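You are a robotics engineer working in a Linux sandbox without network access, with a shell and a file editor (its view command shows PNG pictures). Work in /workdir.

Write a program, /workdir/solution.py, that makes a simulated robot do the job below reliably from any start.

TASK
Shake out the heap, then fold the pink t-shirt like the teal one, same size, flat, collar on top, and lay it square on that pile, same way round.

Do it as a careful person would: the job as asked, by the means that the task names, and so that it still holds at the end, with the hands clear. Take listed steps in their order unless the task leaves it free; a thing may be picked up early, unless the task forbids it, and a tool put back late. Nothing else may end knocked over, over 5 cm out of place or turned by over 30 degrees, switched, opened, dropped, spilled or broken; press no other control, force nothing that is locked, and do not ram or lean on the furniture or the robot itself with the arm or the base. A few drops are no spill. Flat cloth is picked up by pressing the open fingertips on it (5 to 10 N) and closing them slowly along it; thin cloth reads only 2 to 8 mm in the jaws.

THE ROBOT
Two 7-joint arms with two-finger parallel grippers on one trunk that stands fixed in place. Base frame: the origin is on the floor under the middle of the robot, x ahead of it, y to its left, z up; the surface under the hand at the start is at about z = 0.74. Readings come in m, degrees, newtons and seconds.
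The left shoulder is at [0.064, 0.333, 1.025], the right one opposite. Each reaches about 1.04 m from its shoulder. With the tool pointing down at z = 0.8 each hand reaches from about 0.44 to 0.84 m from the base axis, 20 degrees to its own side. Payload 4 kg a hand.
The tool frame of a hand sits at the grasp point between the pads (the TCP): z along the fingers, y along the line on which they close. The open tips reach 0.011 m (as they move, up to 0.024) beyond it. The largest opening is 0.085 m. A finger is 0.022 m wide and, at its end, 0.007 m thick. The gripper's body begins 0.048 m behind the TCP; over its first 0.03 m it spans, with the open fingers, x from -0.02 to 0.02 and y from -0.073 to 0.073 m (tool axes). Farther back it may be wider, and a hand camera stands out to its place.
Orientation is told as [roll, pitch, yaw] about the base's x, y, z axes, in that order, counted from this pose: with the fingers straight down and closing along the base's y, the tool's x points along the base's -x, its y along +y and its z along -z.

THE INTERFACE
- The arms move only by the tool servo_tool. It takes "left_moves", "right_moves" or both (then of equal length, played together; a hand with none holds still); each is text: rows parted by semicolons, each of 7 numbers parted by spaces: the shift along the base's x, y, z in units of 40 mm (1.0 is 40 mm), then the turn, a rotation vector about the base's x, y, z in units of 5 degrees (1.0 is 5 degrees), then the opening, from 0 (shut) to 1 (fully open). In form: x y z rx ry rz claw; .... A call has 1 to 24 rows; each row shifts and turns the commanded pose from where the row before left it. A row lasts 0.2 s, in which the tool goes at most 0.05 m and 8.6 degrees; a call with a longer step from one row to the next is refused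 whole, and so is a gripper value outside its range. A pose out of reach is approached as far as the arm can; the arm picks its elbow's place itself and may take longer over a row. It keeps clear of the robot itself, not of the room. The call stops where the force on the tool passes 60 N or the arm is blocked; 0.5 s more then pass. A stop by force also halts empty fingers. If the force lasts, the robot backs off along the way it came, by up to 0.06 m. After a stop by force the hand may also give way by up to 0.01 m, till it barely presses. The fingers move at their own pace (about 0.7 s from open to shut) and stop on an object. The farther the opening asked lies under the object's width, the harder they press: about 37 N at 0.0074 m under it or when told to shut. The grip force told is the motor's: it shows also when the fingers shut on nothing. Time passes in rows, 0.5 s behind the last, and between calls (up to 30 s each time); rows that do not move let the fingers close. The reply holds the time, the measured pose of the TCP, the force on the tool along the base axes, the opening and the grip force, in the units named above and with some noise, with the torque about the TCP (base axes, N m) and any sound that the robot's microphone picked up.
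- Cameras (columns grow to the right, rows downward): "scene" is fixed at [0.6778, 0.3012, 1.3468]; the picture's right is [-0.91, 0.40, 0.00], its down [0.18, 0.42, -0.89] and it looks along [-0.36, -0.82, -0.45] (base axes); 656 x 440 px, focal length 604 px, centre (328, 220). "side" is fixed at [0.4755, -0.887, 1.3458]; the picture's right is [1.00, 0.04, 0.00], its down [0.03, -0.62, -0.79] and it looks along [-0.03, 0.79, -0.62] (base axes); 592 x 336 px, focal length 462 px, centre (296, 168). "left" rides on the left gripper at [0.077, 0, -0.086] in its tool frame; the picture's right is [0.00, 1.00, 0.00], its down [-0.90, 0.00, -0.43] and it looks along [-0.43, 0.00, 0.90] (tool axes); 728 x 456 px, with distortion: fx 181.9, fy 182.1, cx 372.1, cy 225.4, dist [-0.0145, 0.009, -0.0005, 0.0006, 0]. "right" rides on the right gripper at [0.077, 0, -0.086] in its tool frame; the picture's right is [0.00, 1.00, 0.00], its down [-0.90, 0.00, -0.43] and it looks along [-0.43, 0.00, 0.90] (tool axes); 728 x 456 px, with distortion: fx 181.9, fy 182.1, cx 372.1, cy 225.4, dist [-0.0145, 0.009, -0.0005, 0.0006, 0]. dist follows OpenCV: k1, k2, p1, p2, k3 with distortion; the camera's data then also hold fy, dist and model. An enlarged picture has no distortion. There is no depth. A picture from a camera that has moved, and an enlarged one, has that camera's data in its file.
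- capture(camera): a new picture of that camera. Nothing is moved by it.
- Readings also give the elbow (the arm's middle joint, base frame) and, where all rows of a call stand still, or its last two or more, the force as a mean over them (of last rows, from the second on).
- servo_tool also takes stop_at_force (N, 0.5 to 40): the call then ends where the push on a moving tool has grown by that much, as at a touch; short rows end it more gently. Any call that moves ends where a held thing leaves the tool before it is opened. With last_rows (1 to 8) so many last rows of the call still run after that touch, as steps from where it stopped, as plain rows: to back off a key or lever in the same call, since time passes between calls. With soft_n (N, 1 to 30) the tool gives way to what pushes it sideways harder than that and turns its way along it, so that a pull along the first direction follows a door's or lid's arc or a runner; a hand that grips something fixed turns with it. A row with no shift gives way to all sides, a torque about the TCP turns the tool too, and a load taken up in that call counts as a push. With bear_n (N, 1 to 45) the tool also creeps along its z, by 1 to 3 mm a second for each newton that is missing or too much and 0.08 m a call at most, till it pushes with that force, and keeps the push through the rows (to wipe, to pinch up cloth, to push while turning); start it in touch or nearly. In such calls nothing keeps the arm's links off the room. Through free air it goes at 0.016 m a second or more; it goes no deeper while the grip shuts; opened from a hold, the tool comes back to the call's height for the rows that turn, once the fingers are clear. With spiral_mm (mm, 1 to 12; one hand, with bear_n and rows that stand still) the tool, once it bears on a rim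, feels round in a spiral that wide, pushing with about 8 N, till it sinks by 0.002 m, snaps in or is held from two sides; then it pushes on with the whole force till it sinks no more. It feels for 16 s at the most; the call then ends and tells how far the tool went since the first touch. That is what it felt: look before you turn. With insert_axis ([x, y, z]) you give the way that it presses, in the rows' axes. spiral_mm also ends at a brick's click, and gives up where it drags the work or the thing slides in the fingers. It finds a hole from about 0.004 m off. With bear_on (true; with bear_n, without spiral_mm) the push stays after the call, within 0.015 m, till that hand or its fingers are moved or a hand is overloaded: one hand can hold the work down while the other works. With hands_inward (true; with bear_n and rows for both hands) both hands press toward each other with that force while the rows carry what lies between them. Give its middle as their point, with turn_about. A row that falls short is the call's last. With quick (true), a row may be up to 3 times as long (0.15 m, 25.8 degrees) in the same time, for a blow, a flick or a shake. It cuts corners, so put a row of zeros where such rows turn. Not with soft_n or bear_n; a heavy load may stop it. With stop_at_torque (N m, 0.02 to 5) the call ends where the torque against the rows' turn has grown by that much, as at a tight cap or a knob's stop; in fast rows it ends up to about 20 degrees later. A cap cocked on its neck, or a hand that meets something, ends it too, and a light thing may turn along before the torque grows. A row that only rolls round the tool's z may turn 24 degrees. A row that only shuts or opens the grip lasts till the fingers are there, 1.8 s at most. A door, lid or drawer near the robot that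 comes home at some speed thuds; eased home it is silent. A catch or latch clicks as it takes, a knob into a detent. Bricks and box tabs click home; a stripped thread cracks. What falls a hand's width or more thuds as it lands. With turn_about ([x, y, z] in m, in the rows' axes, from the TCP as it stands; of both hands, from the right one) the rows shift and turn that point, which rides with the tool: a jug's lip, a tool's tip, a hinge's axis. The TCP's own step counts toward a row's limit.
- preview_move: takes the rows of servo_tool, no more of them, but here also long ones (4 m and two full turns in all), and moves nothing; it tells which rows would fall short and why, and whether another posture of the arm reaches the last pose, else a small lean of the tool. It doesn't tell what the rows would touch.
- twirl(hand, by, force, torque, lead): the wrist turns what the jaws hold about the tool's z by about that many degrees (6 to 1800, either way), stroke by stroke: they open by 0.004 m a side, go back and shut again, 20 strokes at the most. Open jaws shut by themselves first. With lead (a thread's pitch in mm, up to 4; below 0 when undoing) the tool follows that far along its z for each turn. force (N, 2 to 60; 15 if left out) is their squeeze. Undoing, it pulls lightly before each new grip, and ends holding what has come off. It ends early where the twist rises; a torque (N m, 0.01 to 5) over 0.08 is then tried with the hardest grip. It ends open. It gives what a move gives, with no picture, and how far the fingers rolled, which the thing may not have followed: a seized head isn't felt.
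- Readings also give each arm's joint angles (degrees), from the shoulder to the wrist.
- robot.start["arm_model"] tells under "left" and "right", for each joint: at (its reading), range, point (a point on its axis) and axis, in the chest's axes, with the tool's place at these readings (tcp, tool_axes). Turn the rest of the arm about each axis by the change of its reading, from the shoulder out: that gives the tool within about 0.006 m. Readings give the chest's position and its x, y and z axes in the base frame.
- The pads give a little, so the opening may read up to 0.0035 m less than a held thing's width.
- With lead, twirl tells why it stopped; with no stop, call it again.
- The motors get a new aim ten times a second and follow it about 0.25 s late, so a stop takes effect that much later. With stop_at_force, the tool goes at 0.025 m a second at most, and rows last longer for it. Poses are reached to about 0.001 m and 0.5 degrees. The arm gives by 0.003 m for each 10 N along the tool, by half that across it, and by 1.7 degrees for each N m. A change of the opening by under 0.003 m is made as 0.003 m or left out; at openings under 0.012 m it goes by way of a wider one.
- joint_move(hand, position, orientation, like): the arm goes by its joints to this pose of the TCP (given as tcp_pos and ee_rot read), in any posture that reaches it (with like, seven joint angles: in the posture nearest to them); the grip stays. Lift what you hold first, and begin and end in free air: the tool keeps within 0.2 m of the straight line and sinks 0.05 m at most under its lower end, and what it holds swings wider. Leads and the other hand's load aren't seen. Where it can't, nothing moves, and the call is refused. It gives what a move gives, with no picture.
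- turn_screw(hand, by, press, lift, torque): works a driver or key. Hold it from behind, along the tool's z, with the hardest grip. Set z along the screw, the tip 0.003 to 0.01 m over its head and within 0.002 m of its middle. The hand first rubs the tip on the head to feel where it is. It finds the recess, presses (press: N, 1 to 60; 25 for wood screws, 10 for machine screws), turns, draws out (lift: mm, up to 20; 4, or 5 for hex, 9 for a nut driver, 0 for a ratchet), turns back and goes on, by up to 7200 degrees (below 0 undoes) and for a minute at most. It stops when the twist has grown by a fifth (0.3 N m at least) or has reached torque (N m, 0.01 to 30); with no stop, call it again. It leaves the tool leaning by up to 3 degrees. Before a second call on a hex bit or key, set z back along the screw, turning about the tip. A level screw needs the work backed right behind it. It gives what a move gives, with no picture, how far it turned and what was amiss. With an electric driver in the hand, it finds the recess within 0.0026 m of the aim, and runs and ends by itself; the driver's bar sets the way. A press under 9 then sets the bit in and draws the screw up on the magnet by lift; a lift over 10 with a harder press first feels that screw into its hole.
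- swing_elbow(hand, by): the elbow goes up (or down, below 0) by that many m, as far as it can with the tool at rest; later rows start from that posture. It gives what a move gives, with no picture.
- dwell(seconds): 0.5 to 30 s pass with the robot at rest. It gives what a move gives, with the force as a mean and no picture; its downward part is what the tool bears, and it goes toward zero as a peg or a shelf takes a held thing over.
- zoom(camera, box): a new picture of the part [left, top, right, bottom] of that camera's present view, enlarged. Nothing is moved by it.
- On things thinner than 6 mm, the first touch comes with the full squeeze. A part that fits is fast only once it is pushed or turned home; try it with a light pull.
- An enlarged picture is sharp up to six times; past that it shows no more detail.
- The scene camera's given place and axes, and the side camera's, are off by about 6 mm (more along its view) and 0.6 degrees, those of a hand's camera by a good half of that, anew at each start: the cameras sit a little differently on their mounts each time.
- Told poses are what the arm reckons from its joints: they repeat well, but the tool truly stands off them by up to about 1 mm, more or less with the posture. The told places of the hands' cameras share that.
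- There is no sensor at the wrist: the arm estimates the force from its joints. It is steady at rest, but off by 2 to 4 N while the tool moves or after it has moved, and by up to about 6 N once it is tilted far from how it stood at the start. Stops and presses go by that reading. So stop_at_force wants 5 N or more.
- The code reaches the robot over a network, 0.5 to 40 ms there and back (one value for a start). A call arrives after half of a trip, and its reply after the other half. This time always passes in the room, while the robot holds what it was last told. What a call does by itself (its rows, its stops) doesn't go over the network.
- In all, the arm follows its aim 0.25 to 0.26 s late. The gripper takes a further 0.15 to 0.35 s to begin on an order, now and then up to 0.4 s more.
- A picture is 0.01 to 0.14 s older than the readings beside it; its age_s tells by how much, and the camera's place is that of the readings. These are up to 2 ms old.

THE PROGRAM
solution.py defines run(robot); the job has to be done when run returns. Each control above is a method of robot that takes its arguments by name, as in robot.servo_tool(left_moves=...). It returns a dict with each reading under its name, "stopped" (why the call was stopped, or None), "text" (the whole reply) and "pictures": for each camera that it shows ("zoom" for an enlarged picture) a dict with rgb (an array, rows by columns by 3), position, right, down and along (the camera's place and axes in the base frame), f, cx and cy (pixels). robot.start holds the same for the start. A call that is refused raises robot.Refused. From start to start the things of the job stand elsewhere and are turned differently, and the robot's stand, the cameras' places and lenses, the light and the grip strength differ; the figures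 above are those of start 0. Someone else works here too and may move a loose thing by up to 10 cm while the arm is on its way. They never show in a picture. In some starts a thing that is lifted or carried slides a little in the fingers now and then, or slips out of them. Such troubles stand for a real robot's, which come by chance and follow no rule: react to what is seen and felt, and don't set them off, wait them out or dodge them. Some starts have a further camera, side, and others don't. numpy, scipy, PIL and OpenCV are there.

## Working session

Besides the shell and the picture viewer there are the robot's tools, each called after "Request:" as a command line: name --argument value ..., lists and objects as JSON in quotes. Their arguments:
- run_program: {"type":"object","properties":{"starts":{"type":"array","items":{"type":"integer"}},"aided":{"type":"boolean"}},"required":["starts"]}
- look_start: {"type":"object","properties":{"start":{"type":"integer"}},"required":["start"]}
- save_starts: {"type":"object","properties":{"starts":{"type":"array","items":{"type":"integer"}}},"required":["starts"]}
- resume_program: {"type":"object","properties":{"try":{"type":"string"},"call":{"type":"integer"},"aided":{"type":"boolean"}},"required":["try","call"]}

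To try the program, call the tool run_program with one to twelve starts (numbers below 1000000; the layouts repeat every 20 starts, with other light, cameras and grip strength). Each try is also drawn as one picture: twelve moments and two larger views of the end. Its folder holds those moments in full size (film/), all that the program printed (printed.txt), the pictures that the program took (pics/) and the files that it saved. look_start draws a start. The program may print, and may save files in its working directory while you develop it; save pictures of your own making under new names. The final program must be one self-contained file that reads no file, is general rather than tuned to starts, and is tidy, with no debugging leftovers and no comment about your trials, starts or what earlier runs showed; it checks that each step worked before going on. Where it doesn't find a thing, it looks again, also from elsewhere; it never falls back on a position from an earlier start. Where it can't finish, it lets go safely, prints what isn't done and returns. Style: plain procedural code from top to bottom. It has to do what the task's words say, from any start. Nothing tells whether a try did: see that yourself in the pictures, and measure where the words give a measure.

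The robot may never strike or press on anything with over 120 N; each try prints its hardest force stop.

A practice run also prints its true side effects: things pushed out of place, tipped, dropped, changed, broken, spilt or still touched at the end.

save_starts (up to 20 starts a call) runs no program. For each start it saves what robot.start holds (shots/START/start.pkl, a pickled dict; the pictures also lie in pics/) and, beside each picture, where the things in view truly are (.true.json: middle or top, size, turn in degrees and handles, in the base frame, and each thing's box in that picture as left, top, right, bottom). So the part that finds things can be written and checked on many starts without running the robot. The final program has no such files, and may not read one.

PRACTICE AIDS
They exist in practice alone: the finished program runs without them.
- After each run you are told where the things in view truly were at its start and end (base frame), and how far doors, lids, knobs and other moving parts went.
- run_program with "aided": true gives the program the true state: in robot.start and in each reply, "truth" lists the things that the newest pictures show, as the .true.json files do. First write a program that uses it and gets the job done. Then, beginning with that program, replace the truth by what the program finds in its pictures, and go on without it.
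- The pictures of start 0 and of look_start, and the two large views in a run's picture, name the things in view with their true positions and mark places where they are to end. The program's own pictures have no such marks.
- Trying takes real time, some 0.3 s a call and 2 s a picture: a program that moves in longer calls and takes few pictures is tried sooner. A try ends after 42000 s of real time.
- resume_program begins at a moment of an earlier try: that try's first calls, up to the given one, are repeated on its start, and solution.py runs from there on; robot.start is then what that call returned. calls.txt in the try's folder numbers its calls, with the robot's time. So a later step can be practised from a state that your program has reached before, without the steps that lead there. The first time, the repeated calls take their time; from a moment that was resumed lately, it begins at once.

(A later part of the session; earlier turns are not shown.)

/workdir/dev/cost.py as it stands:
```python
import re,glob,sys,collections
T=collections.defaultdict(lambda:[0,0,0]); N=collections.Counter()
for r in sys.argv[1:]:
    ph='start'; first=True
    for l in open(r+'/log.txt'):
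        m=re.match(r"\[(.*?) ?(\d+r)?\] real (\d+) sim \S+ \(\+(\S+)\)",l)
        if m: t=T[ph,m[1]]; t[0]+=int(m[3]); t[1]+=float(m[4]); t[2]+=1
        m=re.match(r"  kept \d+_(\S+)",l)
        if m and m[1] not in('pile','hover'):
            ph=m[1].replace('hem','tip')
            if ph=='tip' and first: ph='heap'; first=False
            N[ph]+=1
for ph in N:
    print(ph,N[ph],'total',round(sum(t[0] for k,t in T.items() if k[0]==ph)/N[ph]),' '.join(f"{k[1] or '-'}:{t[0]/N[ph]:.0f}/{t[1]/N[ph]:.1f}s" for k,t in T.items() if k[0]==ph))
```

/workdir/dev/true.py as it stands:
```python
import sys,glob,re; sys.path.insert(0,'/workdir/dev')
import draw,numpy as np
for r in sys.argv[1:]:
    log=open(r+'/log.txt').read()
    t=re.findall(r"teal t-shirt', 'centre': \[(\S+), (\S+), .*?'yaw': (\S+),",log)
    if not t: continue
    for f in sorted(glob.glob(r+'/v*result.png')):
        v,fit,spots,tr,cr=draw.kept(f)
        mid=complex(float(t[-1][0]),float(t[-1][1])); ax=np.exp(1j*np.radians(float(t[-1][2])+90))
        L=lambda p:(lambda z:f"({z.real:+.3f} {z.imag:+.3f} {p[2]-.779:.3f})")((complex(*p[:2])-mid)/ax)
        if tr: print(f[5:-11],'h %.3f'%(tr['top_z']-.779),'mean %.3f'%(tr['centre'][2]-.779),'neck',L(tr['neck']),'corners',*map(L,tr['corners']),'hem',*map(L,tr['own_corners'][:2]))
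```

Request:
run_program --starts '[48,49,50,51,52,53,54,55,56,57,58,59]' --aided true

```text
start 48: the program ran to its end; ended at 353 s after 227 calls; force stops 0; side effects: none; picture: runs/023_start48/film.png
truly, at the start (base frame, m): pink t-shirt middle [0.574, -0.429, 0.783], its own corners (two of the hem, then the upper outer ends) [[0.643, -0.337, 0.742], [0.592, -0.375, 0.741], [0.466, -0.354, 0.751], [0.557, -0.354, 0.741]], the middle of its top edge [0.511, -0.474, 0.763], 13% lying open; folded teal t-shirt middle [0.485, -0.056, 0.769], turned -84.0 degrees; folded grey t-shirt middle [0.5, -0.045, 0.749], turned -87.0 degrees
truly, at the end (base frame, m): pink t-shirt middle [0.591, -0.727, 0.75], its own corners (two of the hem, then the upper outer ends) [[0.591, -0.352, 0.742], [0.39, -0.475, 0.742], [0.467, -0.973, 0.747], [0.506, -0.811, 0.741]], the middle of its top edge [0.74, -1.036, 0.746], 54% lying open; folded teal t-shirt middle [0.485, -0.056, 0.769], turned -84.0 degrees; folded grey t-shirt middle [0.5, -0.045, 0.749], turned -87.0 degrees
On the pile: it is not square on the pile; it is too wide or narrow; a part sticks out or is missing; it is creased
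n
    pair = open_further()
  File "solution.py", line 970, in open_further
    keep("side", seen, fit, [p[0] for p in pair]); late(8800)  #D
                                                   ~~~~^^^^^^
  File "solution.py", line 51, in late
    if time.time() - now["t0"] > limit: raise TimeoutError("late")  #D
                                        ^^^^^^^^^^^^^^^^^^^^^^^^^^
TimeoutError: late

Not done: the shirt is not folded

start 49: the program ran to its end; ended at 384 s after 247 calls; force stops 0; side effects: none; picture: runs/023_start49/film.png
truly, at the start (base frame, m): pink t-shirt middle [0.557, -0.443, 0.783], its own corners (two of the hem, then the upper outer ends) [[0.625, -0.537, 0.742], [0.603, -0.476, 0.741], [0.66, -0.362, 0.751], [0.634, -0.449, 0.741]], the middle of its top edge [0.532, -0.37, 0.763], 13% lying open; folded teal t-shirt middle [0.55, -0.046, 0.769], turned -103.0 degrees; folded grey t-shirt middle [0.565, -0.041, 0.749], turned -106.0 degrees
truly, at the end (base frame, m): pink t-shirt middle [0.539, -0.039, 0.792], its own corners (two of the hem, then the upper outer ends) [[0.67, -0.066, 0.783], [0.672, -0.164, 0.781], [0.619, 0.016, 0.803], [0.575, -0.09, 0.78]], the middle of its top edge [0.718, -0.052, 0.781], 28% lying open; folded teal t-shirt middle [0.55, -0.046, 0.769], turned -103.0 degrees
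truly, parts that move: light switch rocker turns from -7 (shut) to 7 (open) degrees: 7 at the start, 7 to 7 on the way, 7 at the end
On the pile: a part sticks out or is missing; the collar is not on top in the middle; it is creased
Traceback (most recent call last):
  File "solution.py", line 1250, in run
    late(11000); smooth(); faults = inspect() + ["forced"]  #D
    ~~~~^^^^^^^
  File "solution.py", line 51, in late
    if time.time() - now["t0"] > limit: raise TimeoutError("late")  #D
                                        ^^^^^^^^^^^^^^^^^^^^^^^^^^
TimeoutError: late

Not done: a part sticks out or is missing; the collar is not on top in the middle; it is creased

start 50: the program ran to its end; ended at 359 s after 237 calls; force stops 0; side effects: none; picture: runs/023_start50/film.png
truly, at the start (base frame, m): pink t-shirt middle [0.559, -0.433, 0.781], its own corners (two of the hem, then the upper outer ends) [[0.429, -0.375, 0.742], [0.562, -0.416, 0.741], [0.466, -0.501, 0.743], [0.499, -0.348, 0.741]], the middle of its top edge [0.697, -0.458, 0.749], 13% lying open; folded teal t-shirt middle [0.539, -0.01, 0.769], turned -78.0 degrees; folded grey t-shirt middle [0.551, 0.003, 0.749], turned -80.0 degrees
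truly, at the end (base frame, m): pink t-shirt middle [0.566, -0.614, 0.748], its own corners (two of the hem, then the upper outer ends) [[0.678, -0.229, 0.742], [0.369, -0.359, 0.742], [0.372, -0.839, 0.748], [0.475, -0.659, 0.741]], the middle of its top edge [0.677, -0.942, 0.748], 60% lying open; folded teal t-shirt middle [0.539, -0.01, 0.769], turned -78.0 degrees
truly, parts that move: light switch rocker turns from -7 (shut) to 7 (open) degrees: 7 at the start, 7 to 7 on the way, 7 at the end
On the pile: it is creased
 open_further
    keep("tip" if doubt > 2.2 else "hem", seen, fit if crease else None, [spot]); late(7500)  #D
                                                                                  ~~~~^^^^^^
  File "solution.py", line 51, in late
    if time.time() - now["t0"] > limit: raise TimeoutError("late")  #D
                                        ^^^^^^^^^^^^^^^^^^^^^^^^^^
TimeoutError: late

Not done: the shirt is not folded

start 51: the program ran to its end; ended at 345 s after 229 calls; force stops 0; side effects: none; picture: runs/023_start51/film.png
truly, at the start (base frame, m): pink t-shirt middle [0.566, -0.442, 0.783], its own corners (two of the hem, then the upper outer ends) [[0.678, -0.472, 0.742], [0.622, -0.439, 0.741], [0.595, -0.314, 0.751], [0.629, -0.398, 0.741]], the middle of its top edge [0.501, -0.401, 0.763], 13% lying open; folded teal t-shirt middle [0.485, -0.059, 0.769], turned -78.0 degrees; folded grey t-shirt middle [0.498, -0.047, 0.749], turned -80.0 degrees
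truly, at the end (base frame, m): pink t-shirt middle [0.539, -0.725, 0.751], its own corners (two of the hem, then the upper outer ends) [[0.531, -0.383, 0.742], [0.417, -0.433, 0.743], [0.409, -0.853, 0.741], [0.459, -0.82, 0.741]], the middle of its top edge [0.609, -1.071, 0.764], 54% lying open; folded teal t-shirt middle [0.485, -0.059, 0.769], turned -78.0 degrees; folded grey t-shirt middle [0.498, -0.047, 0.749], turned -80.0 degrees
On the pile: folded neatly
n
    pair = open_further()
  File "solution.py", line 970, in open_further
    keep("side", seen, fit, [p[0] for p in pair]); late(8800)  #D
                                                   ~~~~^^^^^^
  File "solution.py", line 51, in late
    if time.time() - now["t0"] > limit: raise TimeoutError("late")  #D
                                        ^^^^^^^^^^^^^^^^^^^^^^^^^^
TimeoutError: late

Not done: the shirt is not folded

start 52: the program ran to its end; ended at 306 s after 166 calls; force stops 0; side effects: none; picture: runs/023_start52/film.png
truly, at the start (base frame, m): pink t-shirt middle [0.554, -0.418, 0.783], its own corners (two of the hem, then the upper outer ends) [[0.442, -0.388, 0.742], [0.498, -0.421, 0.741], [0.525, -0.546, 0.751], [0.491, -0.462, 0.741]], the middle of its top edge [0.619, -0.459, 0.763], 13% lying open; folded teal t-shirt middle [0.455, -0.013, 0.769], turned -90.0 degrees; folded grey t-shirt middle [0.472, -0.01, 0.749], turned -92.0 degrees
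truly, at the end (base frame, m): pink t-shirt middle [0.532, -0.57, 0.754], its own corners (two of the hem, then the upper outer ends) [[0.578, -0.23, 0.742], [0.377, -0.335, 0.743], [0.424, -0.58, 0.773], [0.525, -0.705, 0.741]], the middle of its top edge [0.655, -0.803, 0.75], 47% lying open; folded teal t-shirt middle [0.455, -0.013, 0.769], turned -90.0 degrees; folded grey t-shirt middle [0.472, -0.01, 0.749], turned -92.0 degrees
 open_further
    keep("tip" if doubt > 2.2 else "hem", seen, fit if crease else None, [spot]); late(7500)  #D
                                                                                  ~~~~^^^^^^
  File "solution.py", line 51, in late
    if time.time() - now["t0"] > limit: raise TimeoutError("late")  #D
                                        ^^^^^^^^^^^^^^^^^^^^^^^^^^
TimeoutError: late

Not done: the shirt is not folded

start 53: the program ran to its end; ended at 315 s after 174 calls; force stops 0; side effects: none; picture: runs/023_start53/film.png
truly, at the start (base frame, m): pink t-shirt middle [0.569, -0.419, 0.783], its own corners (two of the hem, then the upper outer ends) [[0.545, -0.306, 0.742], [0.54, -0.37, 0.741], [0.441, -0.45, 0.751], [0.501, -0.382, 0.741]], the middle of its top edge [0.56, -0.496, 0.763], 13% lying open; folded teal t-shirt middle [0.582, -0.086, 0.769], turned -84.0 degrees; folded grey t-shirt middle [0.596, -0.075, 0.749], turned -87.0 degrees
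truly, at the end (base frame, m): pink t-shirt middle [0.561, -0.73, 0.753], its own corners (two of the hem, then the upper outer ends) [[0.548, -0.5, 0.751], [0.616, -0.413, 0.743], [0.276, -0.728, 0.748], [0.671, -0.984, 0.754]], the middle of its top edge [0.543, -0.963, 0.742], 50% lying open
 open_further
    keep("tip" if doubt > 2.2 else "hem", seen, fit if crease else None, [spot]); late(7500)  #D
                                                                                  ~~~~^^^^^^
  File "solution.py", line 51, in late
    if time.time() - now["t0"] > limit: raise TimeoutError("late")  #D
                                        ^^^^^^^^^^^^^^^^^^^^^^^^^^
TimeoutError: late

Not done: the shirt is not folded

start 54: the program ran to its end; ended at 429 s after 269 calls; force stops 0; side effects: none; picture: runs/023_start54/film.png
truly, at the start (base frame, m): pink t-shirt middle [0.556, -0.443, 0.783], its own corners (two of the hem, then the upper outer ends) [[0.618, -0.54, 0.742], [0.6, -0.478, 0.741], [0.665, -0.368, 0.751], [0.633, -0.453, 0.741]], the middle of its top edge [0.536, -0.368, 0.763], 13% lying open; folded teal t-shirt middle [0.557, -0.047, 0.769], turned -70.0 degrees; folded grey t-shirt middle [0.567, -0.041, 0.749], turned -73.0 degrees
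truly, at the end (base frame, m): pink t-shirt middle [0.528, -0.052, 0.792], its own corners (two of the hem, then the upper outer ends) [[0.654, -0.007, 0.782], [0.711, -0.072, 0.781], [0.552, 0.033, 0.794], [0.59, -0.089, 0.78]], the middle of its top edge [0.692, 0.011, 0.781], 28% lying open; folded teal t-shirt middle [0.557, -0.047, 0.769], turned -70.0 degrees
truly, parts that move: light switch rocker turns from -7 (shut) to 7 (open) degrees: 7 at the start, 7 to 7 on the way, 7 at the end
On the pile: it is creased
Traceback (most recent call last):
  File "solution.py", line 1250, in run
    late(11000); smooth(); faults = inspect() + ["forced"]  #D
    ~~~~^^^^^^^
  File "solution.py", line 51, in late
    if time.time() - now["t0"] > limit: raise TimeoutError("late")  #D
                                        ^^^^^^^^^^^^^^^^^^^^^^^^^^
TimeoutError: late

Not done: it is creased

start 55: the program ran to its end; ended at 379 s after 246 calls; force stops 0; side effects: none; picture: runs/023_start55/film.png
truly, at the start (base frame, m): pink t-shirt middle [0.552, -0.441, 0.783], its own corners (two of the hem, then the upper outer ends) [[0.583, -0.552, 0.742], [0.584, -0.488, 0.741], [0.678, -0.402, 0.751], [0.623, -0.474, 0.741]], the middle of its top edge [0.555, -0.364, 0.763], 13% lying open; folded teal t-shirt middle [0.542, -0.029, 0.769], turned -101.0 degrees; folded grey t-shirt middle [0.557, -0.027, 0.749], turned -104.0 degrees
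truly, at the end (base frame, m): pink t-shirt middle [0.558, -0.564, 0.749], its own corners (two of the hem, then the upper outer ends) [[0.643, -0.269, 0.746], [0.306, -0.322, 0.753], [0.352, -0.794, 0.747], [0.558, -0.593, 0.741]], the middle of its top edge [0.68, -0.895, 0.754], 57% lying open; folded teal t-shirt middle [0.542, -0.029, 0.769], turned -101.0 degrees
On the pile: it is creased
 open_further
    keep("tip" if doubt > 2.2 else "hem", seen, fit if crease else None, [spot]); late(7500)  #D
                                                                                  ~~~~^^^^^^
  File "solution.py", line 51, in late
    if time.time() - now["t0"] > limit: raise TimeoutError("late")  #D
                                        ^^^^^^^^^^^^^^^^^^^^^^^^^^
TimeoutError: late

Not done: the shirt is not folded

start 56: the program ran to its end; ended at 278 s after 149 calls; force stops 0; side effects: none; picture: runs/023_start56/film.png
truly, at the start (base frame, m): pink t-shirt middle [0.561, -0.417, 0.783], its own corners (two of the hem, then the upper outer ends) [[0.478, -0.336, 0.742], [0.51, -0.392, 0.741], [0.473, -0.514, 0.751], [0.484, -0.424, 0.741]], the middle of its top edge [0.597, -0.484, 0.763], 13% lying open; folded teal t-shirt middle [0.508, 0.05, 0.769], turned -89.0 degrees; folded grey t-shirt middle [0.525, 0.055, 0.749], turned -91.0 degrees
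truly, at the end (base frame, m): pink t-shirt middle [0.616, -0.443, 0.753], its own corners (two of the hem, then the upper outer ends) [[0.668, -0.879, 0.742], [0.415, -0.565, 0.742], [0.618, -0.199, 0.741], [0.491, -0.402, 0.748]], the middle of its top edge [0.659, -0.208, 0.761], 38% lying open; folded teal t-shirt middle [0.508, 0.05, 0.769], turned -89.0 degrees; folded grey t-shirt middle [0.525, 0.055, 0.749], turned -91.0 degrees
 open_further
    keep("tip" if doubt > 2.2 else "hem", seen, fit if crease else None, [spot]); late(7500)  #D
                                                                                  ~~~~^^^^^^
  File "solution.py", line 51, in late
    if time.time() - now["t0"] > limit: raise TimeoutError("late")  #D
                                        ^^^^^^^^^^^^^^^^^^^^^^^^^^
TimeoutError: late

Not done: the shirt is not folded

start 57: the program ran to its end; ended at 298 s after 161 calls; force stops 0; side effects: none; picture: runs/023_start57/film.png
truly, at the start (base frame, m): pink t-shirt middle [0.57, -0.42, 0.783], its own corners (two of the hem, then the upper outer ends) [[0.562, -0.305, 0.742], [0.548, -0.368, 0.741], [0.439, -0.434, 0.751], [0.508, -0.374, 0.741]], the middle of its top edge [0.552, -0.495, 0.763], 13% lying open; folded teal t-shirt middle [0.578, 0.038, 0.769], turned -88.0 degrees; folded grey t-shirt middle [0.595, 0.044, 0.749], turned -91.0 degrees
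truly, at the end (base frame, m): pink t-shirt middle [0.614, -0.526, 0.751], its own corners (two of the hem, then the upper outer ends) [[0.677, -0.972, 0.744], [0.589, -0.604, 0.742], [0.566, -0.258, 0.741], [0.433, -0.571, 0.741]], the middle of its top edge [0.594, -0.259, 0.742], 35% lying open; folded teal t-shirt middle [0.578, 0.038, 0.769], turned -88.0 degrees
 open_further
    keep("tip" if doubt > 2.2 else "hem", seen, fit if crease else None, [spot]); late(7500)  #D
                                                                                  ~~~~^^^^^^
  File "solution.py", line 51, in late
    if time.time() - now["t0"] > limit: raise TimeoutError("late")  #D
                                        ^^^^^^^^^^^^^^^^^^^^^^^^^^
TimeoutError: late

Not done: the shirt is not folded

start 58: the program ran to its end; ended at 361 s after 230 calls; force stops 0; side effects: none; picture: runs/023_start58/film.png
truly, at the start (base frame, m): pink t-shirt middle [0.558, -0.427, 0.781], its own corners (two of the hem, then the upper outer ends) [[0.677, -0.349, 0.742], [0.571, -0.439, 0.741], [0.551, -0.312, 0.743], [0.662, -0.422, 0.741]], the middle of its top edge [0.462, -0.53, 0.749], 13% lying open; folded teal t-shirt middle [0.54, -0.057, 0.769], turned -73.0 degrees; folded grey t-shirt middle [0.551, -0.049, 0.749], turned -75.0 degrees
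truly, at the end (base frame, m): pink t-shirt middle [0.536, -0.045, 0.794], its own corners (two of the hem, then the upper outer ends) [[0.638, -0.014, 0.785], [0.706, -0.111, 0.784], [0.589, 0.043, 0.808], [0.612, -0.108, 0.78]], the middle of its top edge [0.709, 0.008, 0.781], 27% lying open; folded teal t-shirt middle [0.545, -0.045, 0.769], turned -75.0 degrees
truly, parts that move: light switch rocker turns from -7 (shut) to 7 (open) degrees: 7 at the start, 7 to 7 on the way, 7 at the end
On the pile: a part sticks out or is missing; it is creased
Traceback (most recent call last):
  File "solution.py", line 1250, in run
    late(11000); smooth(); faults = inspect() + ["forced"]  #D
    ~~~~^^^^^^^
  File "solution.py", line 51, in late
    if time.time() - now["t0"] > limit: raise TimeoutError("late")  #D
                                        ^^^^^^^^^^^^^^^^^^^^^^^^^^
TimeoutError: late

Not done: a part sticks out or is missing; it is creased

start 59: the program ran to its end; ended at 334 s after 211 calls; force stops 0; side effects: none; picture: runs/023_start59/film.png
truly, at the start (base frame, m): pink t-shirt middle [0.569, -0.44, 0.783], its own corners (two of the hem, then the upper outer ends) [[0.685, -0.431, 0.742], [0.622, -0.418, 0.741], [0.555, -0.309, 0.751], [0.615, -0.377, 0.741]], the middle of its top edge [0.495, -0.422, 0.763], 13% lying open; folded teal t-shirt middle [0.511, 0.013, 0.769], turned -92.0 degrees; folded grey t-shirt middle [0.528, 0.014, 0.749], turned -95.0 degrees
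truly, at the end (base frame, m): pink t-shirt middle [0.539, -0.378, 0.749], its own corners (two of the hem, then the upper outer ends) [[0.529, -0.549, 0.751], [0.436, -0.195, 0.75], [0.573, -0.304, 0.748], [0.696, -0.339, 0.741]], the middle of its top edge [0.534, -0.188, 0.742], 39% lying open; folded teal t-shirt middle [0.511, 0.013, 0.769], turned -92.0 degrees; folded grey t-shirt middle [0.528, 0.014, 0.749], turned -95.0 degrees
Looking again, because stopped in row 1 (left hand): the held thing left the tool; the commanded pose is now the measured one
Looking again, because the collar does not lie in the middle
 open_further
    keep("tip" if doubt > 2.2 else "hem", seen, fit if crease else None, [spot]); late(7500)  #D
                                                                                  ~~~~^^^^^^
  File "solution.py", line 51, in late
    if time.time() - now["t0"] > limit: raise TimeoutError("late")  #D
                                        ^^^^^^^^^^^^^^^^^^^^^^^^^^
TimeoutError: late

Not done: the shirt is not folded
```

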